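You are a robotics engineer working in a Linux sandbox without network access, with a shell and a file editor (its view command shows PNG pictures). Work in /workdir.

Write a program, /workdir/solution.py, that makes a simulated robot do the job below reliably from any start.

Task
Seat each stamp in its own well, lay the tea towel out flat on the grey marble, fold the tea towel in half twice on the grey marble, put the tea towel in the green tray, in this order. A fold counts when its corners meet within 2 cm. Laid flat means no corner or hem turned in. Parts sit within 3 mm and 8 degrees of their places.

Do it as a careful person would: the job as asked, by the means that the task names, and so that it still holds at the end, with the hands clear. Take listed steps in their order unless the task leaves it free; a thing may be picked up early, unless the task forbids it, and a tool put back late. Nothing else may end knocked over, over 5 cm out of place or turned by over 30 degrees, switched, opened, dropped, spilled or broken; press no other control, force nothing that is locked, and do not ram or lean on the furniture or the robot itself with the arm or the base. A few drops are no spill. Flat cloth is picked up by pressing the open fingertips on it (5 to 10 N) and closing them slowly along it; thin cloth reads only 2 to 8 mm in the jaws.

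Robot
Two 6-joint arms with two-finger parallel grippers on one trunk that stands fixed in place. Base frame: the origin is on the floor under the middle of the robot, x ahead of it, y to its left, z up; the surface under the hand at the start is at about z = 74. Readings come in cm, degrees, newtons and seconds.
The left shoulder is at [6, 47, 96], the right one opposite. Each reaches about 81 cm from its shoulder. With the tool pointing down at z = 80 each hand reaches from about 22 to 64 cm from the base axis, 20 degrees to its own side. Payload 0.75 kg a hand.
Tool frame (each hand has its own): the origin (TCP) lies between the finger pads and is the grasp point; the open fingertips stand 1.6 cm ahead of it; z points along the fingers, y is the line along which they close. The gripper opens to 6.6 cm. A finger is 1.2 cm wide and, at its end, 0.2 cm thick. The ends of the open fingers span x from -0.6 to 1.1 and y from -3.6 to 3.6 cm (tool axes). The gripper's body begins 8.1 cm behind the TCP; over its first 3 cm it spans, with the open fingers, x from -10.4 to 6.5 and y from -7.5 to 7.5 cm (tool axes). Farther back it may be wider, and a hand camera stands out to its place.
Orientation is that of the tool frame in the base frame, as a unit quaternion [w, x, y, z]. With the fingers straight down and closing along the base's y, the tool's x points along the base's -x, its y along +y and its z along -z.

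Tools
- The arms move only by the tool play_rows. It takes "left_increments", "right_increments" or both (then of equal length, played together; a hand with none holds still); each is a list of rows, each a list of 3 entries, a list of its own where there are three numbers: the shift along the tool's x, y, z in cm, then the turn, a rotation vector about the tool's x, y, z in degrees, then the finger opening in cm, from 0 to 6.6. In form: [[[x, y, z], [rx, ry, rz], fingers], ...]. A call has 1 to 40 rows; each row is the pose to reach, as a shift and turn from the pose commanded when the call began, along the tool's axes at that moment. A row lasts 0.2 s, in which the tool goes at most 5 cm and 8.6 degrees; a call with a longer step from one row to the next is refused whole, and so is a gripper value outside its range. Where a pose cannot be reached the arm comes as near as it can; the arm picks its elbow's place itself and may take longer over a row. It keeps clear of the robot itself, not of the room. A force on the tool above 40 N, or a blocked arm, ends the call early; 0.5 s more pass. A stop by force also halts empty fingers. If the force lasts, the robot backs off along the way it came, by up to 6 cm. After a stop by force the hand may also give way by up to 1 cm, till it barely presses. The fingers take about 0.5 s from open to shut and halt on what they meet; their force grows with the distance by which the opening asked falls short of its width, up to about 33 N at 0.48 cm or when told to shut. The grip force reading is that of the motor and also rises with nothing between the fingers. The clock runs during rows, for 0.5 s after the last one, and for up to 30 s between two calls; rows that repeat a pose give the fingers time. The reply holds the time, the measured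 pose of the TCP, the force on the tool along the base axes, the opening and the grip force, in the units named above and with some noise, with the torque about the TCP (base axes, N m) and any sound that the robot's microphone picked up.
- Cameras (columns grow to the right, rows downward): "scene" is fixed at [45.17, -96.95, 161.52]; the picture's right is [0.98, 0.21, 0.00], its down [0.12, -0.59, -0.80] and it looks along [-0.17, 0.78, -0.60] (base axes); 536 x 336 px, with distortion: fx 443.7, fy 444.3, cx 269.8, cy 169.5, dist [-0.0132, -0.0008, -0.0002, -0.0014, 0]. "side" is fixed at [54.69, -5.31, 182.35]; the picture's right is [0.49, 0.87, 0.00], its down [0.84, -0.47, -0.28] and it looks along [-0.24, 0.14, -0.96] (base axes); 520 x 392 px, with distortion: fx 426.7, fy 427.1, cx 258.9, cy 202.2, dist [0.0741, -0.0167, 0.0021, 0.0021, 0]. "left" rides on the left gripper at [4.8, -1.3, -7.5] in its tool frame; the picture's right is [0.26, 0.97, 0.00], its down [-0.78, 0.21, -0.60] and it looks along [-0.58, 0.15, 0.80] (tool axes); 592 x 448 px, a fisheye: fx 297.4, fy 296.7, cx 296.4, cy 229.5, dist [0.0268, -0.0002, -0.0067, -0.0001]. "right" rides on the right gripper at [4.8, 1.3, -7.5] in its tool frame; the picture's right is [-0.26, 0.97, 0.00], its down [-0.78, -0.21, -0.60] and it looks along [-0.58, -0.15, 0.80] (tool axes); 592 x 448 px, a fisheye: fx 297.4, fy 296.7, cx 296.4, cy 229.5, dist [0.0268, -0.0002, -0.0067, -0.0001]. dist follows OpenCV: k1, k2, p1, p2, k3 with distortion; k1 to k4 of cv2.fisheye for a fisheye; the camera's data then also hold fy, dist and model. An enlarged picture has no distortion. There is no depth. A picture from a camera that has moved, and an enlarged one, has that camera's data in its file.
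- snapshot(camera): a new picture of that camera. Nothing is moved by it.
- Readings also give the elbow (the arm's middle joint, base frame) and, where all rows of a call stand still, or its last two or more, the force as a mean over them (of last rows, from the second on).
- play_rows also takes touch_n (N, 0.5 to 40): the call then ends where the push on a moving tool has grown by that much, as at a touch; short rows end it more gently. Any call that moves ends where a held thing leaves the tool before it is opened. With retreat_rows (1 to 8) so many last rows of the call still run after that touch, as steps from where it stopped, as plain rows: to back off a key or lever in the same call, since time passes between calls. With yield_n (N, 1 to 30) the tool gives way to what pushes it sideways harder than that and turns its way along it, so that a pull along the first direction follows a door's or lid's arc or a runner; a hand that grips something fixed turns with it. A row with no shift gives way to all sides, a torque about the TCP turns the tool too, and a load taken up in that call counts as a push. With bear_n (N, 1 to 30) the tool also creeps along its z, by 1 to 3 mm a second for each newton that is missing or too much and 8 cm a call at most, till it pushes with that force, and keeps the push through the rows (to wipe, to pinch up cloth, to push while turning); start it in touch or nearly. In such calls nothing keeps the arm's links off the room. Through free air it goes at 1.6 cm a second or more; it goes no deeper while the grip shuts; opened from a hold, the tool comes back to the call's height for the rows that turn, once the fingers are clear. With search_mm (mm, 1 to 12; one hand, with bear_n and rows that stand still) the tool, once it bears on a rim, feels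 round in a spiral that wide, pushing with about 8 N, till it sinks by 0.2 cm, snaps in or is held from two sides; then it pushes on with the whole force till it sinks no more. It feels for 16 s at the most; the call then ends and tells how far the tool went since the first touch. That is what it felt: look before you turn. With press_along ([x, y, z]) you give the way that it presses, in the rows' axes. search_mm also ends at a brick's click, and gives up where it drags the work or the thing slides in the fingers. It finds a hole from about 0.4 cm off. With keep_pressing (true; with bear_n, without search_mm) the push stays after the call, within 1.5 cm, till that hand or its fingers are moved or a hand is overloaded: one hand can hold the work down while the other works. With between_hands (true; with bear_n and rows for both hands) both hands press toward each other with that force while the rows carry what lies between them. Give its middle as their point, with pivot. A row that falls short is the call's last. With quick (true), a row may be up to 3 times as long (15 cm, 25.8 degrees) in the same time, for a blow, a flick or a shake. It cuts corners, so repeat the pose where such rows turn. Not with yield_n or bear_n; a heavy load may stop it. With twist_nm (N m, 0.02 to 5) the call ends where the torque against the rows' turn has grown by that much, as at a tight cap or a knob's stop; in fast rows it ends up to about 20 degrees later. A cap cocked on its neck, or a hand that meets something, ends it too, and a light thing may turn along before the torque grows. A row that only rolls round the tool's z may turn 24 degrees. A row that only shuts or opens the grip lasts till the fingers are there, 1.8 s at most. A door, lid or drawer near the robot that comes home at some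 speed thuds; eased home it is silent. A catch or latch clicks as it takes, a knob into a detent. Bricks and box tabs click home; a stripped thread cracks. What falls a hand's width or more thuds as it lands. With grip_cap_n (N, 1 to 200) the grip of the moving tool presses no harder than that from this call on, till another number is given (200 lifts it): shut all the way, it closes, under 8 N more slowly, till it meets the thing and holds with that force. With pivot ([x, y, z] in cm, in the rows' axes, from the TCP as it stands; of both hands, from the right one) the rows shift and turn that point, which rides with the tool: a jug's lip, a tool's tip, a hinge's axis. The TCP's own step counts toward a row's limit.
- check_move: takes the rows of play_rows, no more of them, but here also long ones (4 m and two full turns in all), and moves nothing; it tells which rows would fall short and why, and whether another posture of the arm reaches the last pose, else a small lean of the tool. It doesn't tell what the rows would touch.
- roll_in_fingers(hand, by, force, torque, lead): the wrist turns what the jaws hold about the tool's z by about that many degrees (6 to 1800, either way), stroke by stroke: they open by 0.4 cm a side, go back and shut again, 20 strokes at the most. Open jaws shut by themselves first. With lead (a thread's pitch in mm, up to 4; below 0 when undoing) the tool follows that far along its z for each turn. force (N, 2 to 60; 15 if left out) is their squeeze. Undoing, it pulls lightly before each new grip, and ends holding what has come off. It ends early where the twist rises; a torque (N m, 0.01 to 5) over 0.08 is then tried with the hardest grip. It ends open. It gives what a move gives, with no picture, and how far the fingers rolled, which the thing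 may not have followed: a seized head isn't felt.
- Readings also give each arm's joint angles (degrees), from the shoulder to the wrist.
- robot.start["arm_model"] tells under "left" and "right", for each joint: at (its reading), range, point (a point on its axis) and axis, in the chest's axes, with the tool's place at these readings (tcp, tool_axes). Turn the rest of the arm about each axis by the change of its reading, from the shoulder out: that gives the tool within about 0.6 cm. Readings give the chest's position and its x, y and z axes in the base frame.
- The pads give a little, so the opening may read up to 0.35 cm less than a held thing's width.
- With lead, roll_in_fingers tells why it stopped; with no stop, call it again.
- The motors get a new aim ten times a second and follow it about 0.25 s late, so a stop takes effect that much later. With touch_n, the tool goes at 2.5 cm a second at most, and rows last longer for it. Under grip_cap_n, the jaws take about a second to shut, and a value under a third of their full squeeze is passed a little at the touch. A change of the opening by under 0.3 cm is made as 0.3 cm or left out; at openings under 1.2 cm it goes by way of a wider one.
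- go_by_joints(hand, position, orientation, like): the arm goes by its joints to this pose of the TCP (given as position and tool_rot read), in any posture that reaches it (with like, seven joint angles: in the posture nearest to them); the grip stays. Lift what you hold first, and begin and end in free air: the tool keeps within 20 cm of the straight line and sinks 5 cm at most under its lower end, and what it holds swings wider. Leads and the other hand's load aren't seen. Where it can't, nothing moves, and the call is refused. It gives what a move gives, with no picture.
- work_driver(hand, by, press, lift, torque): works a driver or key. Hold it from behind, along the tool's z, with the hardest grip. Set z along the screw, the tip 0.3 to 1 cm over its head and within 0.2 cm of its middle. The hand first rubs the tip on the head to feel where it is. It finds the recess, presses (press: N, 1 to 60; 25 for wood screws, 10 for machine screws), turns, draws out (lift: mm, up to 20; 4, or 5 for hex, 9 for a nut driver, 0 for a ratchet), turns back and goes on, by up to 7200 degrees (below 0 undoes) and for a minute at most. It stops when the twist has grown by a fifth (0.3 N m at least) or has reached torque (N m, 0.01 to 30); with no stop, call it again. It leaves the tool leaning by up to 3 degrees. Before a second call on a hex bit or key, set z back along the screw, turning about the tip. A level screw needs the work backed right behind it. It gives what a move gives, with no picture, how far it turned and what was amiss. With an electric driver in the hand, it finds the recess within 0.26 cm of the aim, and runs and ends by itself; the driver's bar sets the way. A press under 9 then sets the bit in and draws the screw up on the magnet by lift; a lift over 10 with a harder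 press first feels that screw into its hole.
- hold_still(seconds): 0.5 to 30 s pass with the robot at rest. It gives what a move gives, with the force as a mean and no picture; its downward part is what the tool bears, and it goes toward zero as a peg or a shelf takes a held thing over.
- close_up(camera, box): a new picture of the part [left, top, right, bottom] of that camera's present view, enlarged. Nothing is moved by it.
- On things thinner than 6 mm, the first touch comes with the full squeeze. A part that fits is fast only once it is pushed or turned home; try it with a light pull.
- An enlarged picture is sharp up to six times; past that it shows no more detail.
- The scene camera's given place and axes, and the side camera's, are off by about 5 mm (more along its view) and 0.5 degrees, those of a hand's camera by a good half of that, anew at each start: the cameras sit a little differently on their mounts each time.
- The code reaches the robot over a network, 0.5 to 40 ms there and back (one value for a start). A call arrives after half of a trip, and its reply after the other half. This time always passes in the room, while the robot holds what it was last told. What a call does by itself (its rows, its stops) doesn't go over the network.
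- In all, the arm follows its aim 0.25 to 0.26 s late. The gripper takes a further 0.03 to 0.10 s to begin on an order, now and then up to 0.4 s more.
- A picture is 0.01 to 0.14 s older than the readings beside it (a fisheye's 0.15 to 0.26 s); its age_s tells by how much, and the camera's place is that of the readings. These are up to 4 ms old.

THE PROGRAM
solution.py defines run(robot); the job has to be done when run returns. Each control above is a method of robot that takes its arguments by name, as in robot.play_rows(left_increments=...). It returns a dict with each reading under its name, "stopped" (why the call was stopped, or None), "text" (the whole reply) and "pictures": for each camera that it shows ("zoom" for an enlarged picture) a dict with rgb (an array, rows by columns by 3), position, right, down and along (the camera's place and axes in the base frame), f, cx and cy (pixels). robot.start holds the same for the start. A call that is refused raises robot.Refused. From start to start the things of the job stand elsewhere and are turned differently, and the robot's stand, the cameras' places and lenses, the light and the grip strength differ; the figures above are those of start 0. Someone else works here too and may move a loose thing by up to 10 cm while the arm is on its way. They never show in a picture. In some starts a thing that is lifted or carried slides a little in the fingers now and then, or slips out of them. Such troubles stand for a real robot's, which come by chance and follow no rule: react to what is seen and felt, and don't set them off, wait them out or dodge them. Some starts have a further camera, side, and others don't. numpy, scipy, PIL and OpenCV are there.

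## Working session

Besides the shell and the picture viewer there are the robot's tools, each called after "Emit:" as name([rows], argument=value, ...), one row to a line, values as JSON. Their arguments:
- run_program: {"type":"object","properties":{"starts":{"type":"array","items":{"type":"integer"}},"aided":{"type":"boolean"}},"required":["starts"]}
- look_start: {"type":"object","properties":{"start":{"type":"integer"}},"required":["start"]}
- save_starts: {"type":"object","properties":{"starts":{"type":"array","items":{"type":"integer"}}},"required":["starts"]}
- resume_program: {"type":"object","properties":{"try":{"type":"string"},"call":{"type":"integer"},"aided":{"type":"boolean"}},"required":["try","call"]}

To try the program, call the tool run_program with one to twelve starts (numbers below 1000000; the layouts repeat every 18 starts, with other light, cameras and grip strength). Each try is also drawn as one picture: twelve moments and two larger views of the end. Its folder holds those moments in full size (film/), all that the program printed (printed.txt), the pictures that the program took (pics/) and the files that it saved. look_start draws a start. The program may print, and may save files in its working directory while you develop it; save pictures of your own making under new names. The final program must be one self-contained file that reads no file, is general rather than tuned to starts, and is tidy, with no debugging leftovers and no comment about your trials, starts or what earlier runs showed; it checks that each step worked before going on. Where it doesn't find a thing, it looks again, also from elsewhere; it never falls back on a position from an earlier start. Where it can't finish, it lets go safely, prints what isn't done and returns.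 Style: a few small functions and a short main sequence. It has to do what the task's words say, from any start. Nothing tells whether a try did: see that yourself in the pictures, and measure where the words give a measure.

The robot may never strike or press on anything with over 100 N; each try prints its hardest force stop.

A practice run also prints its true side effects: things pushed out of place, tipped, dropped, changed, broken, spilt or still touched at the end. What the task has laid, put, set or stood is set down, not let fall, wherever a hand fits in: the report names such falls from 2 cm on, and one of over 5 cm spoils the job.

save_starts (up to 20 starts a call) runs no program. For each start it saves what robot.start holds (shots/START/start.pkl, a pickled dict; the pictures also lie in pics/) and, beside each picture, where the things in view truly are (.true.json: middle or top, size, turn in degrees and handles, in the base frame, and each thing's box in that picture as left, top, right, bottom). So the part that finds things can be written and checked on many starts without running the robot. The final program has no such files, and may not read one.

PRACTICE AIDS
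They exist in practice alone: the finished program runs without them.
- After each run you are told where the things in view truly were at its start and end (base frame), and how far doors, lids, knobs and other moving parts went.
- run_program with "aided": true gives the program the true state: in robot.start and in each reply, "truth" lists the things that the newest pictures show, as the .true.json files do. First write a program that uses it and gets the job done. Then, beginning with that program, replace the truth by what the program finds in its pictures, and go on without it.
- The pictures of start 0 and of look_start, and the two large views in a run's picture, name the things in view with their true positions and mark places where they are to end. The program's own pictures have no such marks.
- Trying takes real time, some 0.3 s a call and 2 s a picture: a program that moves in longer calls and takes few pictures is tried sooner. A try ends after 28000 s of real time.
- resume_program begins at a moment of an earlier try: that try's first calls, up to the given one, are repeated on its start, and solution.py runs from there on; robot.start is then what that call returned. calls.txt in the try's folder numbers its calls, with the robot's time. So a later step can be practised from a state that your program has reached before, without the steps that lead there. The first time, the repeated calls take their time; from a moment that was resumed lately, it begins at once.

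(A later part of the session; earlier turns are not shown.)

```bash
cd /workdir; cat dev/src/d_clothsee.py; cat dev/dbg.py; cat solution.py | tail -60; cat dev/uv.py
```

```text
# ---------------------------------------------------------------- seeing marble, tray and towel

MARBLE, TRAY, TRAY_RIM, TRAY_FLOOR = vec(38, 50), vec(27, 20.5), TABLE + 2.2, TABLE + 0.4
LENGTH, WIDTH, BLUE_STRIPE, WHITE_STRIPE = 44.0, 30.2, 3.2, 1.2
WORKTOP = vec(12, -40), vec(72, 80)
SCALE = 6

Corner = namedtuple("Corner", "score place along across sense")


def disc(radius):
    return cv2.getStructuringElement(cv2.MORPH_ELLIPSE, (2 * round(radius * SCALE) + 1,) * 2)


def largest(mask):
    parts, count = ndimage.label(mask)
    return parts == 1 + np.argmax(np.bincount(parts.ravel(), minlength=2)[1:])


def rectangle(places):
    """Middle, size and bearing of the long side of the smallest rectangle round some places."""
    middle, size, angle = cv2.minAreaRect(np.float32(places[:, :2]))
    return vec(*middle), vec(max(size), min(size)), wrap(angle + 90 * (size[1] > size[0]), 180)


def see_marble(picture):
    """Middle of the marble, as the oblong with the best border of grey against wood, and that border's contrast."""
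    points = grid(*WORKTOP, TABLE, SCALE)
    rgb = redraw(picture, points)
    warmth = np.where(rgb.max(2) > 40, np.clip(-blueness(rgb), -0.05, 0.45), 0.15)
    rows, columns = np.int32(MARBLE * SCALE)
    border = np.pad(np.pad(np.zeros((rows - 2 * SCALE, columns - 2 * SCALE)), SCALE, constant_values=-1), SCALE, constant_values=1)
    contrast = cv2.filter2D(warmth, -1, border - border.mean() * np.abs(border) / np.abs(border).mean()) / (border > 0).sum()
    return points[np.unravel_index(contrast.argmax(), contrast.shape)][:2], contrast.max()


def see_tray(picture):
    """Middle, size and bearing of the largest green thing; None if there is none."""
    points = grid(*WORKTOP, TRAY_RIM, SCALE)
    red, green, blue = np.moveaxis(np.log(cv2.GaussianBlur(redraw(picture, points), (0, 0), 1) + np.float32(8)), 2, 0)
    mask = ndimage.binary_opening((green - red > 0.17) & (blue - green < 0.3 * (green - red)), disc(0.2))
    mask &= largest(cv2.dilate(np.uint8(mask), disc(1.5)))
    return rectangle(points[mask]) if mask.sum() > 60 * SCALE ** 2 else None


class Towel:
    """The towel on the worktop, between two corners of a box, as pictures of equal bands of that box show it."""

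    def __init__(self, pictures, low, high, height=TABLE):
        self.points = grid(low, high, height + 0.1, SCALE)
        bands = map(redraw, pictures, np.array_split(self.points, len(pictures)))
        self.rgb = cv2.GaussianBlur(np.vstack(list(bands)), (0, 0), 0.7)
        level = np.log(self.rgb + np.float32(8))
        tint = np.minimum(level[..., 2] - level[..., 0], 3 * (level[..., 2] - level[..., 1]))
        grey = (np.abs(tint) < 0.25) & (self.rgb.min(2) > 40)
        cast, light = (np.median(values[grey]) if grey.any() else 0 for values in (tint, self.rgb.max(2)))
        self.hidden = ndimage.binary_opening((self.rgb.max(2) <= 0.45 * light) & (tint < cast + 0.4), disc(0.4))
        blue = ndimage.binary_opening((tint > cast + 0.25) & (level[..., 1] > level[..., 0]) & ~self.hidden, disc(0.3))
        self.shape = ndimage.binary_fill_holes(largest(cv2.morphologyEx(np.uint8(blue), cv2.MORPH_CLOSE, disc(1.2))))
        self.blue = blue & self.shape
        self.places = self.points[self.shape][:, :2]
        if len(self.places) < 5 * SCALE ** 2:
            raise Trouble("the towel is not where it was expected")
        self.edge = max(cv2.findContours(np.uint8(self.shape), cv2.RETR_EXTERNAL, cv2.CHAIN_APPROX_NONE)[0], key=len)[:, 0, ::-1]
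        self.outline = self.points[tuple(self.edge.T)][:, :2]

    def inner(self):
        """Places well inside of its outline."""
        return self.points[cv2.erode(np.uint8(self.shape), disc(2)) > 0][::7, :2]

    def corners(self, senses=(1, -1)):
        """What looks most like corners of its blue part, best first, with the ways along the long and the short side.
        The sense is 1 where the short side runs to the left of the long one."""
        u, v = np.meshgrid(np.arange(-2.9, 7, 0.4), np.arange(-1.9, 4, 0.4), indexing="ij")
        inside = (u > 0) & (v > 0)
        stripe = inside & (u % (BLUE_STRIPE + WHITE_STRIPE) < BLUE_STRIPE)
        near = np.exp(-np.hypot(u, v) / 4)
        weights = sum(share * part * near / near[part].sum() for share, part in ((1, stripe), (-0.3, inside & ~stripe), (-1.5, ~inside)))
        blue = np.pad(np.float32(self.blue), 9 * SCALE)
        covered = np.pad(np.float32(self.shape | self.hidden), 9 * SCALE, constant_values=1)
        turns, scores = list(itertools.product(range(0, 360, 6), senses)), []
        for angle, sense in turns:
            offsets = np.int32(np.round(SCALE * (u[..., None] * way(angle) + v[..., None] * way(angle + 90 * sense) + 9)))
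            scores.append(sum(image[tuple(np.moveaxis(self.edge[:, None] + offsets[part], 2, 0))] @ weights[part]
                              for image, part in ((blue, inside), (covered, ~inside))))
        scores, places, found = np.array(scores), self.outline, []
        while scores.max() > 0.3:
            turn, spot = np.unravel_index(scores.argmax(), scores.shape)
            angle, sense = turns[turn]
            found.append(Corner(scores.max(), places[spot], way(angle), way(angle + 90 * sense), sense))
            scores[:, norm(places - places[spot]) < 4] = 0
        return found

    def frame(self, facing=90):
        """Middle and size of the rectangle round its blue part, and the ways along the long and the short side."""
        middle, size, angle = rectangle(self.places)
        angle = wrap(angle - facing, 180) + facing
        return middle, size, way(angle), way(angle - 90)

    def quadrilateral(self, facing=90):
        """Where straight lines along its four sides meet, in order round it, a long side first."""
        middle, size, along, across = self.frame(facing)
        lines = []
        for out, (reach, half) in zip((along, across, -along, -across), itertools.cycle((size / 2, size[::-1] / 2))):
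            side = way(bearing(out) + 90)
            depth, place = (self.outline - middle) @ out, (self.outline - middle) @ side
            near = (depth > max(reach - 4, 0)) & (np.abs(place) < half - 2)
            slope, offset = np.polyfit(place[near], depth[near], 1) if near.sum() > 10 else (0, reach)
            lines.append(np.r_[out - slope * side, offset])
        return np.array([middle + np.linalg.solve([a[:2], b[:2]], [a[2], b[2]]) for a, b in zip(lines, np.roll(lines, -1, 0))])

    def misfit(self, length, width):
        """By how many cm, at worst, it differs from a whole rectangle of this size."""
        tips = self.quadrilateral()
        sides = norm(np.roll(tips, -1, 0) - tips) - [length, width, length, width]
        bulges = [cv2.pointPolygonTest(np.float32(tips), place.tolist(), True) for place in self.outline[::3]]
        return max(np.abs(sides).max() / 1.3, np.abs(bulges).max(), max(norm(self.outline - tip).min() for tip in tips))

    def colours(self, places):
        rows, columns = np.moveaxis((places - self.points[0, 0, :2]) * SCALE, -1, 0).astype(np.float32)
        return np.log(cv2.remap(self.rgb, columns, rows, cv2.INTER_LINEAR) + np.float32(8))

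    def hem_end(self):
        """1 if, lying flat, it has its white hem at the left end, else -1."""
        a, b, c, d = self.quadrilateral()
        unlike = []
        for ends, out in (((a, d), unit(a - b)), ((b, c), unit(b - a))):
            line = np.linspace(*ends, 60)[3:-3, None]
            beyond, stripe = (self.colours(line + np.outer(start + vec(0.4, 0.6, 0.8), out)) for start in (0, -BLUE_STRIPE - WHITE_STRIPE))
            unlike.append(np.abs(beyond - stripe).mean())
        return 1 if unlike[0] < unlike[1] else -1

    def stripe_way(self, point, roughly, within=12):
        """The way in which the stripes run near a point."""
        smooth = cv2.GaussianBlur(np.float32(self.blue), (0, 0), 2)
        slopes = np.gradient(smooth, axis=0) + 1j * np.gradient(smooth, axis=1)
        near = (norm(self.points[..., :2] - point) < within) & (cv2.erode(np.uint8(self.shape), disc(1)) > 0)
        angle = np.degrees(np.angle(-(slopes[near] ** 2).sum())) / 2
        return way(bearing(roughly) + wrap(angle - bearing(roughly), 180))

    def white_stripe(self, point, along):
        """The place on the middle line of the white stripe that is nearest to a point."""
        offsets = self.points[self.blue][:, :2] - point
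        phases = offsets[norm(offsets) < 6.6] @ along * 2 * np.pi / (BLUE_STRIPE + WHITE_STRIPE)
        taper = np.cos(norm(offsets[norm(offsets) < 6.6]) / 6.6 * np.pi / 2)
        return point + along * np.angle(-taper @ np.exp(1j * phases)) * (BLUE_STRIPE + WHITE_STRIPE) / (2 * np.pi)

    def end_of(self, point, out):
        """Where a line from a point leaves it."""
        band = self.places[np.abs((self.places - point) @ way(bearing(out) + 90)) < 2.2]
        if len(band) < 5 * SCALE ** 2:
            raise Trouble("the towel is no longer where it was")
        return point + out * np.percentile((band - point) @ out, 99)
"""dev helpers: logging arms, state save/restore for resume"""
import sys,time,pickle,os,glob
sys.path.insert(0,'/workdir/dev')
import main
from main import *
np.set_printoptions(precision=2,suppress=True,linewidth=200)
T0=time.time()
_call=Arms.call
def call(self,control,**k):
    r=_call(self,control,**k)
    extra=[l for l in r['text'].split('\n') if l and not l.startswith(('time','left_','right_','chest','left joints','right joints','stops so'))]
    if extra: print('   note:',r['time'],control,extra)
    return r
Arms.call=call
def show(a,tag,*hs):
    print(f"[{a.read['time']:.1f}s/{time.time()-T0:.0f}s] {tag}",*[f"{h} at {a.pose(h)[0]} off {a.pose(h)[0]-a.goal(h)[0]} F{a.read[h+'_force']} gap {a.gap(h)} q{a.joints(h).round().astype(int)}" for h in hs])
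def thing(src,name):
    for t in (src.read if isinstance(src,Arms) else src).get('truth') or []:
        if t['name']==name: return t
def keep(name,obj): pickle.dump(obj,open(name+'.pkl','wb'))
def load(run,name): return pickle.load(open(glob.glob(f'/workdir/runs/{run}*/{name}.pkl')[0],'rb'))
def quiet():
    sys.stdout=open('log.txt','w',buffering=1)
def draw(pic,solids,pose,spots=None):
    im=np.array(pic['rgb']).copy()
    if spots is not None:
        for u,v in spots.astype(int): im[v,u]=(0,255,255)
    for s in solids:
        c=project(pic,placed(s,pose)); cv2.polylines(im,[np.int32(cv2.convexHull(np.float32(c))*16)],True,(0,0,0),1,cv2.LINE_AA,4)
    return im
NPIC=[0]
def save(tag,im):
    os.makedirs('dbg',exist_ok=True); NPIC[0]+=1; cv2.imwrite(f'dbg/{NPIC[0]:03d}_{tag}.jpg',np.ascontiguousarray(im[...,::-1])); return NPIC[0]
def short(v):
    if isinstance(v,np.ndarray): return str(v) if v.size<25 else f'array{v.shape}'
    if isinstance(v,(tuple,list)): return '('+', '.join(short(x) for x in v[:8])+')'
    if isinstance(v,Rot): return 'R'
    if isinstance(v,dict): return 'pic' if 'rgb' in v else '{'+', '.join(f'{k}:{short(x)}' for k,x in v.items())+'}'
    if isinstance(v,Arms): return ''
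    if isinstance(v,float): return f'{v:.2f}'
    return str(v)
ARMS=[None]
def trace(*names):
    for n in names:
        def wrapf(f,n):
            def g(*a,**k):
                if a and isinstance(a[0],Arms): ARMS[0]=a[0]
                try: r=f(*a,**k)
                except Trouble as e:
                    print(f'[{ARMS[0].read["time"]:.0f}s] {n} raised',e); raise
                A=ARMS[0]
                print(f'[{A.read["time"] if A else 0:.0f}s/{time.time()-T0:.0f}] {n}{short([x for x in a if isinstance(x,str)])} ->',short(r)); return r
            return g
        setattr(main,n,wrapf(getattr(main,n),n))
def watch_fits():
    _fo=main.fit_outline
    def fo(picture,solids,spots,g,f):
        r=_fo(picture,solids,spots,g,f); n=save('fit',draw(picture,solids,r[0],spots)); keep(f'dbg/{n:03d}',(picture,g,f)); print('     fit',n,r[0],round(r[1],2),'moved',r[0]-g[0]); return r
    main.fit_outline=fo

def watch_moves():
    _lo=Arms.lower_onto
    def lo(s,h,p,R,**k):
        r=_lo(s,h,p,R,**k); print('     lower_onto miss',s.pose(h)[0]-p,s.gap(h)); return r
    Arms.lower_onto=lo
    _ph=main.press_home
    def ph(a,seat,turn):
        r=_ph(a,seat,turn); print('     press_home',r,a.pose('right')[0]-seat,a.read['right_force']); return r
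    main.press_home=ph

# ---- checkpoints for resume_program
def ncalls():
    return NC[0]
NC=[0]
class Counting:
    def __init__(s,robot): s._r=robot; s.start=robot.start; s.Refused=robot.Refused
    def __getattr__(s,n):
        f=getattr(s._r,n)
        def g(**k):
            NC[0]+=1; r=f(**k); LAST[0]=r; return r
        return g
LAST=[None]
def checkpoint(a,tag,**extra):
    a.wait(); st={k:v for k,v in a.__dict__.items() if k!='robot'}
    keep('cp_'+tag,dict(state=st,start=a.robot.start,n=NC[0],extra=extra)); print('CHECKPOINT',tag,'call',NC[0],'time',a.read['time'])
def begin(robot):
    """Arms, and the extras of the checkpoint if this is a resumed run"""
    quiet(); r=Counting(robot)
    if robot.start['time']<0.01: a=Arms(r); ARMS[0]=a; return a,None
    for f in sorted(glob.glob('/workdir/runs/*/cp_*.pkl')):
        c=pickle.load(open(f,'rb')); rd=c['state']['read']
        if abs(rd['time']-robot.start['time'])<0.3 and norm(vec(*rd['left_position'])-robot.start['left_position'])<0.3 and norm(vec(*rd['right_position'])-robot.start['right_position'])<0.3:
            r.start=c['start']; a=Arms(r); a.__dict__.update(c['state']); a.read.update(robot.start); NC[0]=c['n']; ARMS[0]=a; print('resumed',f); return a,dict(c['extra'],tag=f.split('cp_')[1][:-4])
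    raise SystemExit('no checkpoint')
def corners(a):
    t=thing(a,'tea towel'); return None if t is None else np.array(t['own_corners'])
def towel(a,tag=''):
    t=thing(a,'tea towel'); print('   towel',tag,*((t['own_corners'],t['lies_open'],'top',t['top_z']) if t else ['unseen']))
def shot(a,tag,pic):
    n=save(tag,pic['rgb']); keep(f'dbg/{n:03d}_{tag}',dict(pic=pic,towel=thing(a,'tea towel'),truth=a.read.get('truth')))
_look=Arms.look
def look(s,*x,**k):
    p=_look(s,*x,**k)
    if LAST[0] and LAST[0].get('truth'): s.read['truth']=LAST[0]['truth']
    return p
Arms.look=look
def draw_towel(T,C=None,true=None):
    im=T.rgb.copy(); px=lambda p:tuple(np.int32((np.asarray(p)[:2]-T.points[0,0,:2])[::-1]*SCALE).tolist())
    cv2.drawContours(im,cv2.findContours(np.uint8(T.shape),cv2.RETR_EXTERNAL,cv2.CHAIN_APPROX_NONE)[0],-1,(255,255,0),1)
    for s,c,l,w,_ in C or []:
        if s<0.45: continue
        cv2.line(im,px(c),px(c+5*l),(255,0,0),2); cv2.line(im,px(c),px(c+2.5*w),(0,255,0),2); cv2.putText(im,'%d'%(100*s),px(c-2*l-2*w),0,0.45,(0,0,0),1,cv2.LINE_AA)
    for i,c in enumerate([] if true is None else true): cv2.circle(im,px(c),3,(255,0,255),-1)
    return im
def tray(a,tag=''):
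    t=thing(a,'green tray'); print('   tray',tag,t and {k:v for k,v in t.items() if k not in('name','box','size')})
def variant(name):
    os.makedirs('/workdir/locks',exist_ok=True)
    for i in range(99):
        try: os.mkdir(f'/workdir/locks/{name}_{i}'); print('VARIANT',i,time.strftime('%H:%M:%S')); return i
        except FileExistsError: pass
def survey_dbg(a,yc,tag):
    a.follow({h:[(None,None,OPEN)] for h in HANDS}); a.park('right')
    area=np.array([[x,yc+y,74] for x in (21,61) for y in (-26,0,26)],float)
    pic=overlook(a,area); shot(a,tag,pic); towel(a); return pic
def P(h,p,yaw=None,g=None): return (p,upright(h,p,yaw),g)
def meet(a):
    c=corners(a); print('   meet 03/12',norm(c[0]-c[3]).round(1),norm(c[1]-c[2]).round(1),'01/23',norm(c[0]-c[1]).round(1),norm(c[2]-c[3]).round(1),'02/13',norm(c[0]-c[2]).round(1),norm(c[1]-c[3]).round(1))
def pinch2(a,h,spot,turn,width,force=6):
    point = at(spot, TABLE + 0.8) - turn.apply(TIPS)
    a.follow({h: [(point + [0, 0, 4], turn, width), (point, None, None)]}, step=1.5)
    down = turn.inv().apply([0, 0, -1]).tolist()
    a.fingers(h, *[width] * 5, bear_n=force, press_along=down)
    for _ in range(3):
        g=a.gap(h); ok=a.fingers(h, g/2, 0, 0, bear_n=force, press_along=down)
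        if ok: break
def TP(h,p,yaw=None,g=None):
    """pose that puts the fingertips at p"""
    R=upright(h,p+[0,0,1.65],yaw); return (p-R.apply(TIPS),R,g)

def watch_cloth():
    """log the towel steps with the truth"""
    def after(name,f):
        g0=getattr(main,name)
        def g(*a,**k):
            A=a[0]
            try: r=g0(*a,**k)
            except Trouble as e: print(f'[{A.read["time"]:.0f}s] {name} raised',e); raise
            print(f'[{A.read["time"]:.0f}s/{time.time()-T0:.0f}] {name}',*[x for x in a if isinstance(x,str)],end=' '); f(A,a,r); return r
        setattr(main,name,g)
    def tw(A):
        t=thing(A,'tea towel'); return 'unseen' if t is None else f"{t['own_corners']} {t['lies_open']} top {t['top_z']}".replace(', ',',')
    SPOT={}
    def cd(A,a,r): SPOT[a[1]]=(a[2],a[4]); print('spot',a[2].round(1),'yaw',round(yaw_of(a[3])),'z miss',round(tips_of(A.pose(a[1]))[2]-74,1))
    after('come_down',cd)
    def hook(tag,ends=None):
        A=ARMS[0]
        if ends: SPOT.update({h:(ends[h],A.grip[h]) for h in ends})
        if tag in('hover','pressed'): print('    ',tag,*[f'{h} {(tips_of(A.pose(h))-at(SPOT[h][0],74)).round(2)} roll {np.degrees(A.pose(h)[1].apply([0,1,0])[2]):.1f}' for h in HANDS if h in SPOT and A.grip[h]>0 and A.pose(h)[0][2]<78],end=' ')
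        st(A,tag)
        if tag=='pulled': tray(A)
    main.HOOK[0]=hook
    def pin(A,a,r):
        for i,h in enumerate(a[1]):
            p,R=A.pose(h); tip=p+R.apply(TIPS); c=corners(A)
            print(('[%ds/0] pinch '%A.read['time'] if i else '')+h,'spot',SPOT[h][0].round(1),'miss',(tip-at(SPOT[h][0],74)).round(1),'lean',round(np.degrees(np.arccos(-R.apply([0,0,1])[2]))),'w',SPOT[h][1],'gap',A.gap(h),'roll',round(np.degrees(R.apply([0,1,0])[2]),2),'' if c is None else f'nearest c{norm(c-tip).argmin()} {norm(c-tip).min():.1f}',str(c.tolist()).replace(', ',',') if c is not None and i else '')
    after('pinch',pin)
    after('lift',lambda A,a,r:print(r,[A.gap(h) for h in a[1]],tw(A)))
    after('stretch',lambda A,a,r:print(round(r,1),[A.gap(h) for h in HANDS],tw(A)))
    after('trail',lambda A,a,r:print(tw(A)))
    after('carry_edge',lambda A,a,r:print(tw(A)))
    after('take_long_edge',lambda A,a,r:print(r))
    after('tug',lambda A,a,r:print(a[3],tw(A)))
    after('pull_off_tray',lambda A,a,r:print(r,tw(A)))
    after('let_go',lambda A,a,r:print(tw(A)))
    after('take_corner',lambda A,a,r:print(r and (round(r.score,2),r.sense,round(bearing(r.along)))))
    after('find_tray',lambda A,a,r:print(r,(thing(A,'green tray') or {}).get('centre'),(thing(A,'green tray') or {}).get('yaw')))
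    def sv(A,a,r):
        print('sides',norm(np.roll(r.quadrilateral(),-1,0)-r.quadrilateral()),'misfit',round(r.misfit(42.8,30.2),2),round(r.misfit(42.8,15.1),2),'hem',r.hem_end(),tw(A))
    after('survey',sv)
    after('see_folded',lambda A,a,r:print('sides',norm(np.roll(r.quadrilateral(),-1,0)-r.quadrilateral()),'misfit',round(r.misfit(max(a[3]),min(a[3])),2),tw(A),corner_gap(A)))
    after('slide',lambda A,a,r:print(a[2],a[3],tw(A)))
    _i=Towel.__init__
    def init(s,pic,low,high,height=TABLE):
        A=ARMS[0]; n=NPIC[0]+1; os.makedirs('dbg',exist_ok=True); keep(f'dbg/{n:03d}',dict(pic=pic,low=low,high=high,height=height,towel=thing(A,'tea towel')))
        try: _i(s,pic,low,high,height)
        except Trouble: save('none',pic[0]['rgb']); raise
        caller=sys._getframe(1).f_code.co_name
        save(caller,draw_towel(s,s.corners() if caller in('survey','take_corner','take_long_edge') else None,corners(A)))
    Towel.__init__=init
def corner_gap(a):
    c=corners(a); return None if c is None else f'MAX {norm(c[:,None]-c).max():.1f} 01/23 {norm(c[0]-c[1]):.1f} {norm(c[2]-c[3]):.1f} 03/12 {norm(c[0]-c[3]):.1f} {norm(c[1]-c[2]):.1f}'

def watch_carry():
    g0=main.carry
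    def g(a,paths,*x,**k):
        g0(a,paths,*x,**k); t=thing(a,'tea towel'); print('     carried',[(a.pose(h)[0].round(1).tolist(),a.gap(h)) for h in paths],t and str(t['own_corners']).replace(', ',','))
    main.carry=g
def flat_state(a,site,run,n):
    d=pickle.load(open(f'/workdir/runs/{run}/dbg/{n:03d}.pkl','rb')); return Towel(d['pic'],d['low'],d['high'],d['height'])

def st(a,tag): t=thing(a,'tea towel'); print('   ',tag,t and str(t['own_corners']).replace(', ',','),t and t['top_z'],corner_gap(a))
def leaned(p,yaw,lean,toward): R=tool(yaw,lean,toward); return (p-R.apply(TIPS),R,None)
def tips(a,h): p,R=a.goal(h); return p+R.apply(TIPS)
def watch_sink():
    _s=Arms.sink
    def s(a,h,*x,**k):
        r=_s(a,h,*x,**k); print('     sink miss',(a.pose(h)[0]-a.goal(h)[0]).round(2)); return r
    Arms.sink=s

def watch_fold2(a):
    """pictures of the ridge and the corners at every stage"""
    old=main.HOOK[0]
    def ridge(tag):
        for h in ('right','left'):
            t=tips_of(a.pose(h)); save(tag+h,a.look(h,np.array([t+[x,y,z] for x in(-3,3) for y in(-4,4) for z in(-1,3)]))['rgb'])
    def scene(tag):
        cam=a.robot.start['pictures']['scene']; u,v=project(cam,tips_of(a.pose('right'))-[0,0,5])
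        save(tag,a.robot.close_up(camera='scene',box=[float(x) for x in (max(u-45,0),max(v-40,0),u+45,v+40)])['pictures']['zoom']['rgb'])
    def hook(tag,ends=None):
        old(tag,ends)
        if tag=='ridge': ridge('ridge')
    main.HOOK[0]=hook
    cl=main.carry_line; n=[0]
    def carry_line(arms,span,stages,*x,**k):
        for part in ([[s] for s in stages] if n[0]==0 else [stages]):
            cl(arms,span,part,*x,**k); st(arms,f'stage{n[0]} gaps {[arms.gap(h) for h in HANDS]} tips {[tips_of(arms.pose(h)).round(1).tolist() for h in HANDS]}'.replace('[[','[ ['))
        if n[0]==1: scene('hang'); ridge('hang')
        n[0]+=1
    main.carry_line=carry_line
import sys; sys.path.insert(0,'/workdir/dev')
from dbg import *
def run(robot):
    a,cp=begin(robot); watch_cloth(); v=variant('r082'); main.ROUNDS[0]=2; main.FORCE[0]=(10,16)[v%2]; print('FORCE',main.FORCE)
    try:
        main.calibrate(a); site=main.Site(a)
        sv=main.survey
        def survey(*x):
            t=sv(*x)
            if a.read['time']>240 and t.misfit(BLUE_LENGTH,WIDTH)>9 and len(x)<3: raise SystemExit
            return t
        main.survey=survey
        t=main.spread(a,site); checkpoint(a,'flat',site=site,towel=t)
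        half,facing,hem=main.fold_across(a,site,t); checkpoint(a,'half',site=site,half=half,facing=facing,hem=hem)
        watch_fold2(a)
        pk=main.fold_along(a,site,half,facing,hem); checkpoint(a,'packet',site=site,packet=pk)
        main.put_in_tray(a,site,pk); st(a,'end'); tray(a)
    except Trouble as e: print('TROUBLE',e)
    except SystemExit: print('GAVE UP')
"""fold error parts: python3 dev/uv.py runs/077_start*
fold 1: e = bottom minus top length, s = bottom minus top sideways (+y), at the right / left end
fold 2: d = inner excess bottom/top, m = bottom minus top half length, h = bottom minus top half toward the hems, e' = inner minus outer toward the hems"""
import sys,re,ast,numpy as np
def cs(l):
    m=re.search(r'\[\[.*?\]\]',l); return m and np.array(ast.literal_eval(m[0]))
def mx(c): return np.linalg.norm(c[:,None]-c,axis=-1).max()
for d in sys.argv[1:]:
    L=open(d+'/log.txt').read().split('\n'); out=d[5:].replace('_start','/'); n=0; flat=None; slid=''
    for l in L:
        if '] survey' in l and cs(l) is not None: flat=cs(l); n=0
        if '] slide' in l: slid='S'
        c=cs(l)
        if c is None: continue
        if '] see_folded' in l and mx(c)>20:
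            if n: out+=' (again)'; continue
            n=1; face=np.sign(np.cross(flat[1,:2]-flat[0,:2],flat[2,:2]-flat[1,:2])); hem=np.sign(flat[0,1]-flat[1,1])
            w=c[0,:2]-c[3,:2]+c[1,:2]-c[2,:2]; rightward=abs(w[0])>abs(w[1])
            top=[0,3] if (hem>0) else [1,2]; bot=[1,2] if hem>0 else [0,3]
            w=w/np.linalg.norm(w)
            if rightward: w*=np.sign(w[0]); u=np.array([-w[1],w[0]])
            else: w*=np.sign(w[1]); u=np.array([-w[1],w[0]])
            k=np.argsort(c[top,:2]@w); top=[top[i] for i in k]; bot=[bot[i] for i in k]
            D=(c[bot]-c[top])[:,:2]
            out+=f" f{face:+.0f} h{hem:+.0f} {'R' if rightward else 'O'}{slid:1s} e {D[0]@u:+.1f} {D[1]@u:+.1f} s {D[0]@w:+.1f} {D[1]@w:+.1f} z {c[bot[0],2]-74.1:.1f}/{c[top[0],2]-74.1:.1f} {c[bot[1],2]-74.1:.1f}/{c[top[1],2]-74.1:.1f}"
        elif n and ('] see_folded' in l or l.strip().startswith('end')):
            end=l.strip().startswith('end')
            u=np.array([0,-1.]) if end else np.array([-1.,0]); v=(np.array([1.,0]) if end else np.array([0,-1.]))*(-1 if rightward else 1)
            b,t=(0,1) if not rightward else (1,0)
            ob,ib,it,ot=(c[i,:2] for i in (top[b],bot[b],bot[t],top[t]))
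            out+=f" | {'tray' if end else 'F2'} d {(ib-ob)@u:+.1f} {(it-ot)@u:+.1f} m {(ob+ib-it-ot)@u/2:+.1f} h {(ob+ib-it-ot)@v/2:+.1f} e' {(ib-ob)@v:+.1f} {(it-ot)@v:+.1f} MAX {mx(c[:,:2]):.1f}/{mx(c):.1f}"
    if n: print(out)
```

```bash
cd /workdir; python3 -W ignore dev/uv.py runs/082_start*; for s in 119 114 123 122; do echo == $s; awk '/CHECKPOINT half/{f=1} f' runs/082_start$s/log.txt | grep -v note | cut -c1-260 | head -22; done
```

```text
082/113 f-1 h+1 O  e -0.2 +0.9 s -1.9 -1.6 z 0.6/0.3 0.0/0.3 | F2 d +3.8 -1.4 m +1.4 h -1.8 e' -1.9 +0.6 MAX 5.0/5.0 | tray d +3.6 -1.2 m +2.6 h -1.7 e' -1.2 +0.3 MAX 5.5/5.5
082/114 f+1 h+1 OS e -0.1 +0.2 s +0.3 +0.4 z 0.0/0.2 0.5/0.5 | F2 d +1.7 +0.1 m +1.3 h -1.1 e' -1.2 +0.1 MAX 2.7/2.7 | tray d +1.5 +0.1 m +2.0 h -1.0 e' -1.0 +0.2 MAX 3.1/3.2
082/115 f+1 h+1 O  e -0.1 +1.8 s -0.8 -0.8 z 1.1/0.2 0.0/0.0 | F2 d +2.1 -0.5 m +1.4 h -2.4 e' +0.0 +2.1 MAX 4.3/4.3 | tray d +1.9 -1.1 m +2.0 h -1.6 e' +0.3 +1.9 MAX 4.2/4.2
082/117 f+1 h+1 OS e -0.3 -0.1 s -0.0 +0.7 z 0.0/0.0 0.0/0.2 | F2 d +1.1 +1.8 m +0.2 h +0.0 e' -0.6 -1.1 MAX 2.1/2.2 | tray d +0.8 +1.9 m +0.4 h -0.0 e' -0.4 -0.8 MAX 2.1/2.1
082/119 f+1 h+1 OS e -0.3 +0.4 s +0.2 +0.6 z 0.2/0.3 0.1/0.6 | F2 d +1.2 +1.6 m -1.5 h +0.3 e' -0.2 -0.5 MAX 3.0/3.0 | tray d +1.3 +1.9 m -1.2 h +0.4 e' +0.0 -0.2 MAX 2.8/2.8
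082/120 f+1 h+1 OS e -0.3 +0.2 s -0.3 +0.5 z 0.7/0.6 0.0/0.2 | F2 d +1.4 +0.2 m -0.4 h -0.2 e' -0.3 +0.5 MAX 1.4/1.4 | tray d +0.9 +0.7 m +0.0 h -0.1 e' -0.5 +0.3 MAX 1.0/1.0
082/122 f+1 h+1 OS e -0.1 +0.1 s +0.1 +0.6 z 0.0/0.4 0.4/0.6 | F2 d +0.7 -0.2 m -0.5 h +0.3 e' -0.2 +0.7 MAX 1.2/1.3 | tray d +0.4 +0.5 m -0.0 h +0.2 e' -0.2 +0.4 MAX 0.6/0.9
082/123 f+1 h+1 OS e +0.2 +0.1 s +0.4 +0.8 z 0.7/0.8 0.0/0.3 | F2 d +0.9 +1.1 m -1.3 h +0.8 e' -0.2 -1.0 MAX 2.7/2.7 | tray d +0.4 +1.4 m -0.6 h +0.9 e' -0.1 -0.8 MAX 2.0/2.0
082/134 f+1 h+1 O  e +0.4 -2.3 s +1.3 -0.4 z 0.0/0.6 0.8/0.0 | F2 d -0.2 +2.7 m -0.2 h +0.0 e' +0.2 -1.4 MAX 3.0/3.0 | tray d -0.7 +2.9 m +0.6 h -0.1 e' +0.5 -1.0 MAX 3.1/3.1
082/46 f-1 h+1 OS e -0.5 -8.7 s -0.5 -7.8 z 0.3/0.2 0.0/0.1 | F2 d +1.1 -0.2 m -1.4 h +0.5 e' +0.1 -1.5 MAX 2.2/2.2 | tray d +1.1 -0.1 m -0.5 h +0.6 e' +0.0 -1.2 MAX 1.6/1.6
== 119
CHECKPOINT half call 177 time 273.4
     hover left [0.05 0.   0.87] roll -0.2 right [0.01 0.13 0.79] roll 0.1     hover [[26.9,-10.3,74.4],[27.2,-10.1,74.4],[25.2,21.5,74.2],[25.6,20.9,74.7]] 75.6 MAX 31.8 01/23 0.4 0.9 03/12 31.2 31.7
     pressed left [ 0.56 -0.72  0.34] roll -0.1 right [0.69 1.04 0.48] roll 0.1     pressed [[26.2,-9.1,74.4],[26.5,-9.0,74.4],[26.3,22.1,74.2],[26.7,21.5,74.7]] 75.5 MAX 31.2 01/23 0.3 0.9 03/12 30.6 31.1
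[298s/959] pinch right spot [27.5  5.7] miss [1.  1.3 0.5] lean 19 w 6.4 gap 0.62 roll 0.38 nearest c3 12.5 
[298s/0] pinch left spot [45.9  6.8] miss [ 0.7 -1.1  0.3] lean 2 w 6.4 gap 0.62 roll -0.65 nearest c3 23.3 [[25.9,-6.2,74.4],[26.2,-6.1,74.3],[27.5,20.3,74.2],[27.7,19.5,74.6]]
    ridge [[25.9,-6.2,74.4],[26.2,-6.1,74.3],[27.5,20.3,74.2],[27.7,19.5,74.6]] 77.0 MAX 26.5 01/23 0.3 0.9 03/12 25.8 26.4
[301s/984] lift True [0.38, 0.32] [[26.1,-6.4,74.3],[26.4,-6.3,74.3],[27.5,20.3,74.2],[27.6,19.3,74.7]] 0.41 top 77.0
    stage0 gaps [0.32, 0.38] tips [ [45.5, 7.1, 79.1], [27.5, 5.3, 78.8]] [[27.0,-6.3,74.4],[27.2,-6.3,74.4],[25.1,17.8,74.3],[25.3,16.7,74.7]] 81.6 MAX 24.2 01/23 0.2 1.2 03/12 23.1 24.2
    stage0 gaps [0.32, 0.38] tips [ [45.7, 6.9, 89.3], [27.7, 5.5, 89.4]] [[25.4,4.6,76.7],[25.6,4.6,76.5],[25.9,6.0,75.1],[26.0,6.3,76.6]] 91.9 MAX 2.2 01/23 0.3 1.5 03/12 1.8 2.0
    stage1 gaps [0.32, 0.37] tips [ [29.7, 21.5, 89.8], [29.6, 3.1, 89.6]] [[30.9,1.5,76.9],[31.1,1.7,76.7],[28.8,2.0,75.1],[28.3,2.1,76.9]] 92.3 MAX 2.8 01/23 0.3 1.9 03/12 2.7 2.8
    stage2 gaps [0.32, 0.37] tips [ [37.1, 21.5, 75.3], [37.0, 3.1, 75.3]] [[25.7,1.1,74.2],[24.5,1.3,74.1],[22.8,1.8,74.3],[24.2,1.4,74.9]] 77.8 MAX 3.0 01/23 1.2 1.6 03/12 1.7 1.8
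[322s/1117] let_go left right [[25.9,1.0,74.3],[24.7,1.2,74.1],[23.0,1.7,74.4],[24.6,1.2,74.9]] 0.27 top 76.3
[329s/1125] see_folded sides [20.81 16.83 20.79 15.62] misfit 1.33 [[25.9,1.0,74.3],[24.7,1.2,74.1],[23.0,1.7,74.4],[24.6,1.2,74.9]] 0.27 top 76.3 MAX 3.0 01/23 1.2 1.7 03/12 1.4 1.8
CHECKPOINT packet call 210 time 329.6
[334s/1132] find_tray (array([40.06, 48.87]), 1.6365888118743896) None None
    shut [[26.8,1.0,74.3],[25.6,1.1,74.1],[23.9,1.5,74.3],[25.6,1.2,74.8]] 76.8 MAX 2.9 01/23 1.2 1.8 03/12 1.3 1.8
[343s/1151] lift True [0.28] [[26.9,1.0,74.2],[25.7,1.1,74.1],[24.0,1.5,74.3],[25.7,1.2,74.7]] 0.25 top 78.0
    end [[51.6,43.6,74.8],[51.6,42.3,74.5],[51.1,40.8,74.8],[51.3,42.7,75.3]] 76.7 MAX 2.8 01/23 1.3 2.0 03/12 1.1 1.6
   tray  {'centre': [40.5, 49.0, 75.1], 'yaw': -88.0, 'tilt': 0, 'foot_top_z': [74.0, 76.2]}
== 114
CHECKPOINT half call 186 time 294.3
     hover left [-0.15  0.1   0.81] roll -0.1 right [0.09 0.14 0.81] roll 0.4     hover [[27.6,-8.7,74.3],[27.7,-8.4,74.1],[26.8,22.8,74.6],[27.0,22.4,74.6]] 75.3 MAX 31.5 01/23 0.4 0.4 03/12 31.1 31.2
     pressed left [ 0.21 -0.36  0.29] roll -0.0 right [0.69 0.84 0.33] roll 0.1     pressed [[27.2,-7.8,74.2],[27.2,-7.6,74.1],[27.6,23.2,74.5],[27.8,22.8,74.6]] 75.3 MAX 31.0 01/23 0.2 0.5 03/12 30.6 30.8
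[319s/1032] pinch right spot [28.7  7.8] miss [1.  1.  0.3] lean 19 w 6.4 gap 0.45 roll 0.14 nearest c3 11.2 
[318s/0] pinch left spot [47.1  8.6] miss [ 0.3 -0.7  0.3] lean 2 w 6.4 gap 0.32 roll -0.37 nearest c3 22.8 [[26.9,-4.7,74.5],[27.1,-4.8,74.1],[27.6,20.2,74.5],[27.9,19.8,74.6]]
    ridge [[26.9,-4.7,74.5],[27.1,-4.8,74.1],[27.6,20.2,74.5],[27.9,19.8,74.6]] 76.8 MAX 25.0 01/23 0.5 0.5 03/12 24.5 25.0
[321s/1048] lift True [0.45, 0.32] [[27.1,-5.2,74.5],[27.4,-5.4,74.1],[27.2,19.7,74.5],[27.4,19.3,74.6]] 0.41 top 77.1
    stage0 gaps [0.32, 0.45] tips [ [46.9, 8.7, 79.7], [28.9, 8.0, 80.3]] [[26.6,-2.8,74.4],[26.9,-2.9,74.1],[25.7,16.6,74.6],[26.1,16.5,74.7]] 83.1 MAX 19.5 01/23 0.4 0.4 03/12 19.3 19.5
    stage0 gaps [0.32, 0.45] tips [ [47.0, 8.7, 89.7], [28.9, 7.9, 90.1]] [[26.1,7.7,78.6],[27.5,7.1,76.1],[25.9,8.0,79.4],[26.2,8.8,79.3]] 92.9 MAX 3.8 01/23 2.9 0.9 03/12 1.3 3.8
    stage1 gaps [0.32, 0.45] tips [ [29.9, 22.0, 90.3], [29.7, 3.7, 90.3]] [[29.9,1.9,77.3],[29.4,2.6,76.0],[29.3,1.3,78.4],[29.1,1.5,78.9]] 92.9 MAX 3.1 01/23 1.6 0.6 03/12 1.8 2.7
    stage2 gaps [0.32, 0.45] tips [ [37.2, 22.1, 75.8], [37.3, 3.9, 75.8]] [[26.1,1.5,74.6],[24.3,2.7,74.8],[26.6,1.0,74.7],[26.6,1.1,74.9]] 78.4 MAX 2.9 01/23 2.2 0.2 03/12 0.7 2.9
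[342s/1172] let_go left right [[26.1,1.5,74.6],[24.4,2.7,74.7],[26.5,1.0,74.7],[26.6,1.1,74.9]] 0.26 top 76.8
[348s/1179] see_folded sides [20.72 16.79 20.89 15.44] misfit 1.3 [[26.1,1.5,74.6],[24.4,2.7,74.7],[26.5,1.0,74.7],[26.6,1.1,74.9]] 0.26 top 76.8 MAX 2.7 01/23 2.1 0.2 03/12 0.7 2.7
CHECKPOINT packet call 218 time 349.5
[354s/1186] find_tray (array([39.2 , 48.64]), -1.432098388671875) None None
    shut [[26.5,1.4,74.6],[24.8,2.5,74.7],[27.3,1.0,74.8],[27.4,1.2,75.0]] 76.5 MAX 2.9 01/23 2.0 0.3 03/12 1.0 2.9
[363s/1206] lift True [0.32] [[27.0,1.3,74.6],[25.3,2.4,74.8],[27.8,1.0,74.8],[27.9,1.1,75.0]] 0.25 top 77.7
    end [[51.0,42.2,74.9],[50.0,40.7,75.4],[51.6,43.4,75.1],[51.4,43.5,75.3]] 76.4 MAX 3.2 01/23 1.9 0.3 03/12 1.4 3.2
   tray  {'centre': [39.9, 48.6, 75.1], 'yaw': -92.0, 'tilt': 0, 'foot_top_z': [74.0, 76.2]}
== 123
CHECKPOINT half call 174 time 268.9
     hover left [-0.06  0.03  0.76] roll -0.1 right [ 0.05 -0.    0.67] roll 0.3     hover [[27.6,-9.0,74.9],[27.4,-8.6,74.8],[26.1,22.9,74.1],[26.2,22.1,74.4]] 75.4 MAX 31.9 01/23 0.5 0.9 03/12 31.1 31.5
     pressed left [ 0.39 -0.52  0.23] roll 0.1 right [0.55 0.74 0.31] roll 0.0     pressed [[27.1,-8.1,74.7],[27.0,-7.8,74.6],[27.1,23.4,74.1],[27.2,22.6,74.4]] 75.3 MAX 31.5 01/23 0.3 0.9 03/12 30.7 31.2
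[296s/933] pinch right spot [27.7  7.4] miss [0.8 0.9 0.3] lean 19 w 6.4 gap 0.36 roll 0.12 nearest c3 12.3 
[295s/0] pinch left spot [46.1  8.4] miss [ 0.5 -0.7  0.2] lean 2 w 6.4 gap 0.34 roll -0.22 nearest c3 22.9 [[26.7,-4.9,74.7],[26.5,-4.8,74.6],[27.6,21.2,74.1],[27.7,20.6,74.4]]
    ridge [[26.7,-4.9,74.7],[26.5,-4.8,74.6],[27.6,21.2,74.1],[27.7,20.6,74.4]] 76.7 MAX 26.1 01/23 0.2 0.7 03/12 25.5 26.0
[298s/949] lift True [0.36, 0.32] [[26.9,-5.2,74.7],[26.7,-5.1,74.5],[27.5,21.3,74.1],[27.5,20.5,74.4]] 0.41 top 77.1
    stage0 gaps [0.32, 0.36] tips [ [46.0, 8.3, 79.9], [27.9, 7.5, 80.0]] [[26.6,-3.3,74.8],[26.4,-3.2,74.7],[26.8,18.6,74.1],[26.6,17.7,74.4]] 82.9 MAX 21.9 01/23 0.2 1.0 03/12 21.0 21.8
    stage0 gaps [0.32, 0.36] tips [ [46.0, 8.4, 89.8], [27.9, 7.5, 90.2]] [[26.0,6.6,77.5],[26.2,6.5,77.3],[27.2,7.8,75.9],[26.5,8.3,77.4]] 93.0 MAX 2.3 01/23 0.3 1.7 03/12 1.8 2.2
    stage1 gaps [0.32, 0.34] tips [ [29.1, 22.0, 90.0], [29.0, 3.7, 90.0]] [[30.5,1.2,77.3],[30.7,1.4,77.1],[28.9,3.0,75.5],[28.7,2.0,77.1]] 92.5 MAX 3.0 01/23 0.3 1.9 03/12 2.0 2.9
    stage2 gaps [0.32, 0.34] tips [ [36.7, 21.9, 75.7], [36.5, 3.7, 75.4]] [[25.9,1.4,74.3],[24.9,1.6,74.1],[23.5,2.9,74.1],[24.7,1.8,74.9]] 78.2 MAX 2.8 01/23 1.0 1.8 03/12 1.4 1.9
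[314s/1056] let_go left right [[25.9,1.4,74.3],[25.0,1.6,74.1],[23.6,2.8,74.1],[24.7,1.8,74.9]] 0.26 top 76.4
[321s/1065] see_folded sides [20.73 16.42 20.75 15.22] misfit 1.01 [[25.9,1.4,74.3],[25.0,1.6,74.1],[23.6,2.8,74.1],[24.7,1.8,74.9]] 0.26 top 76.4 MAX 2.7 01/23 0.9 1.7 03/12 1.4 1.8
CHECKPOINT packet call 208 time 321.9
[326s/1072] find_tray (array([39.18, 49.05]), -2.009552001953125) None None
    shut [[26.0,1.3,74.3],[25.1,1.5,74.1],[23.8,2.9,74.1],[25.0,1.8,74.9]] 76.4 MAX 2.7 01/23 0.9 1.8 03/12 1.3 1.9
[336s/1096] lift True [0.29] [[26.1,1.3,74.3],[25.2,1.5,74.1],[23.9,2.8,74.1],[25.1,1.8,74.9]] 0.25 top 77.4
    end [[52.2,42.3,74.7],[52.1,41.9,74.5],[50.9,40.8,75.2],[51.7,42.2,75.7]] 76.4 MAX 2.0 01/23 0.5 1.7 03/12 1.1 1.8
   tray  None
== 122
CHECKPOINT half call 284 time 469.3
     hover left [0.04 0.   0.78] roll 0.1 right [0.08 0.01 0.73] roll 0.4     hover [[26.5,-8.2,74.5],[26.6,-8.1,74.1],[27.0,23.4,74.5],[27.1,22.8,74.7]] 75.3 MAX 31.6 01/23 0.4 0.6 03/12 31.0 31.5
     pressed left [ 0.57 -0.73  0.14] roll -0.2 right [0.8  0.94 0.28] roll 0.2     pressed [[26.1,-7.0,74.5],[26.2,-7.0,74.1],[28.3,24.0,74.5],[28.4,23.4,74.8]] 75.3 MAX 31.1 01/23 0.4 0.7 03/12 30.5 31.1
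[495s/1533] pinch right spot [28.2  8.1] miss [1.2 1.1 0.3] lean 19 w 6.4 gap 0.59 roll 0.28 nearest c3 12.3 
[495s/0] pinch left spot [46.6  8.1] miss [ 0.5 -1.1  0.1] lean 2 w 6.4 gap 0.33 roll -0.34 nearest c3 22.9 [[25.8,-3.8,74.5],[25.9,-3.8,74.1],[29.3,21.9,74.4],[29.5,21.5,74.5]]
    ridge [[25.8,-3.8,74.5],[25.9,-3.8,74.1],[29.3,21.9,74.4],[29.5,21.5,74.5]] 76.6 MAX 25.9 01/23 0.4 0.5 03/12 25.6 25.9
[498s/1549] lift True [0.43, 0.33] [[25.9,-4.1,74.5],[26.1,-4.0,74.1],[28.9,21.8,74.4],[29.2,21.4,74.5]] 0.41 top 76.7
    stage0 gaps [0.33, 0.43] tips [ [46.3, 8.4, 79.3], [28.1, 8.0, 79.4]] [[26.2,-3.3,74.6],[26.3,-3.3,74.1],[25.7,18.9,74.4],[26.0,18.6,74.5]] 82.3 MAX 22.2 01/23 0.5 0.4 03/12 21.9 22.2
    stage0 gaps [0.33, 0.43] tips [ [46.5, 8.3, 89.3], [28.2, 8.0, 89.4]] [[25.9,6.8,76.6],[26.2,7.2,76.7],[25.7,7.4,77.1],[26.0,10.9,77.8]] 92.2 MAX 4.3 01/23 0.5 3.6 03/12 4.3 0.7
    stage1 gaps [0.33, 0.43] tips [ [29.7, 22.0, 89.9], [29.5, 3.4, 89.4]] [[31.1,1.6,76.6],[30.8,1.4,76.3],[30.1,1.3,76.3],[28.5,1.9,76.8]] 92.4 MAX 2.6 01/23 0.5 1.8 03/12 2.6 0.7
    stage2 gaps [0.33, 0.43] tips [ [37.0, 22.0, 75.4], [37.0, 3.5, 75.3]] [[25.8,0.7,74.2],[25.2,0.8,74.6],[25.1,0.7,74.8],[24.9,1.4,74.7]] 77.9 MAX 1.2 01/23 0.7 0.7 03/12 1.2 0.2
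[519s/1659] let_go left right [[26.0,0.4,74.2],[25.3,0.6,74.6],[25.2,0.4,74.8],[25.0,1.1,74.7]] 0.26 top 76.0
[526s/1668] see_folded sides [20.94 15.42 20.52 15.73] misfit 1.14 [[26.0,0.4,74.2],[25.3,0.6,74.6],[25.2,0.4,74.8],[25.0,1.1,74.7]] 0.26 top 76.0 MAX 1.3 01/23 0.8 0.7 03/12 1.3 0.3
CHECKPOINT packet call 317 time 527.1
[532s/1675] find_tray (array([40.59, 49.17]), 3.2705113887786865) None None
    shut [[26.3,0.5,74.2],[25.7,0.6,74.6],[25.6,0.5,74.8],[25.8,1.2,74.8]] 76.9 MAX 1.0 01/23 0.7 0.7 03/12 1.0 0.2
[540s/1692] lift True [0.33] [[26.5,0.5,74.2],[25.9,0.7,74.6],[25.7,0.6,74.8],[26.0,1.3,74.8]] 0.25 top 78.4
    end [[52.4,43.7,74.6],[52.2,43.3,75.0],[52.3,43.2,75.2],[51.9,43.7,75.3]] 76.5 MAX 0.9 01/23 0.6 0.6 03/12 0.9 0.2
   tray  {'centre': [41.1, 48.9, 75.1], 'yaw': -87.0, 'tilt': 0, 'foot_top_z': [74.0, 76.2]}
```

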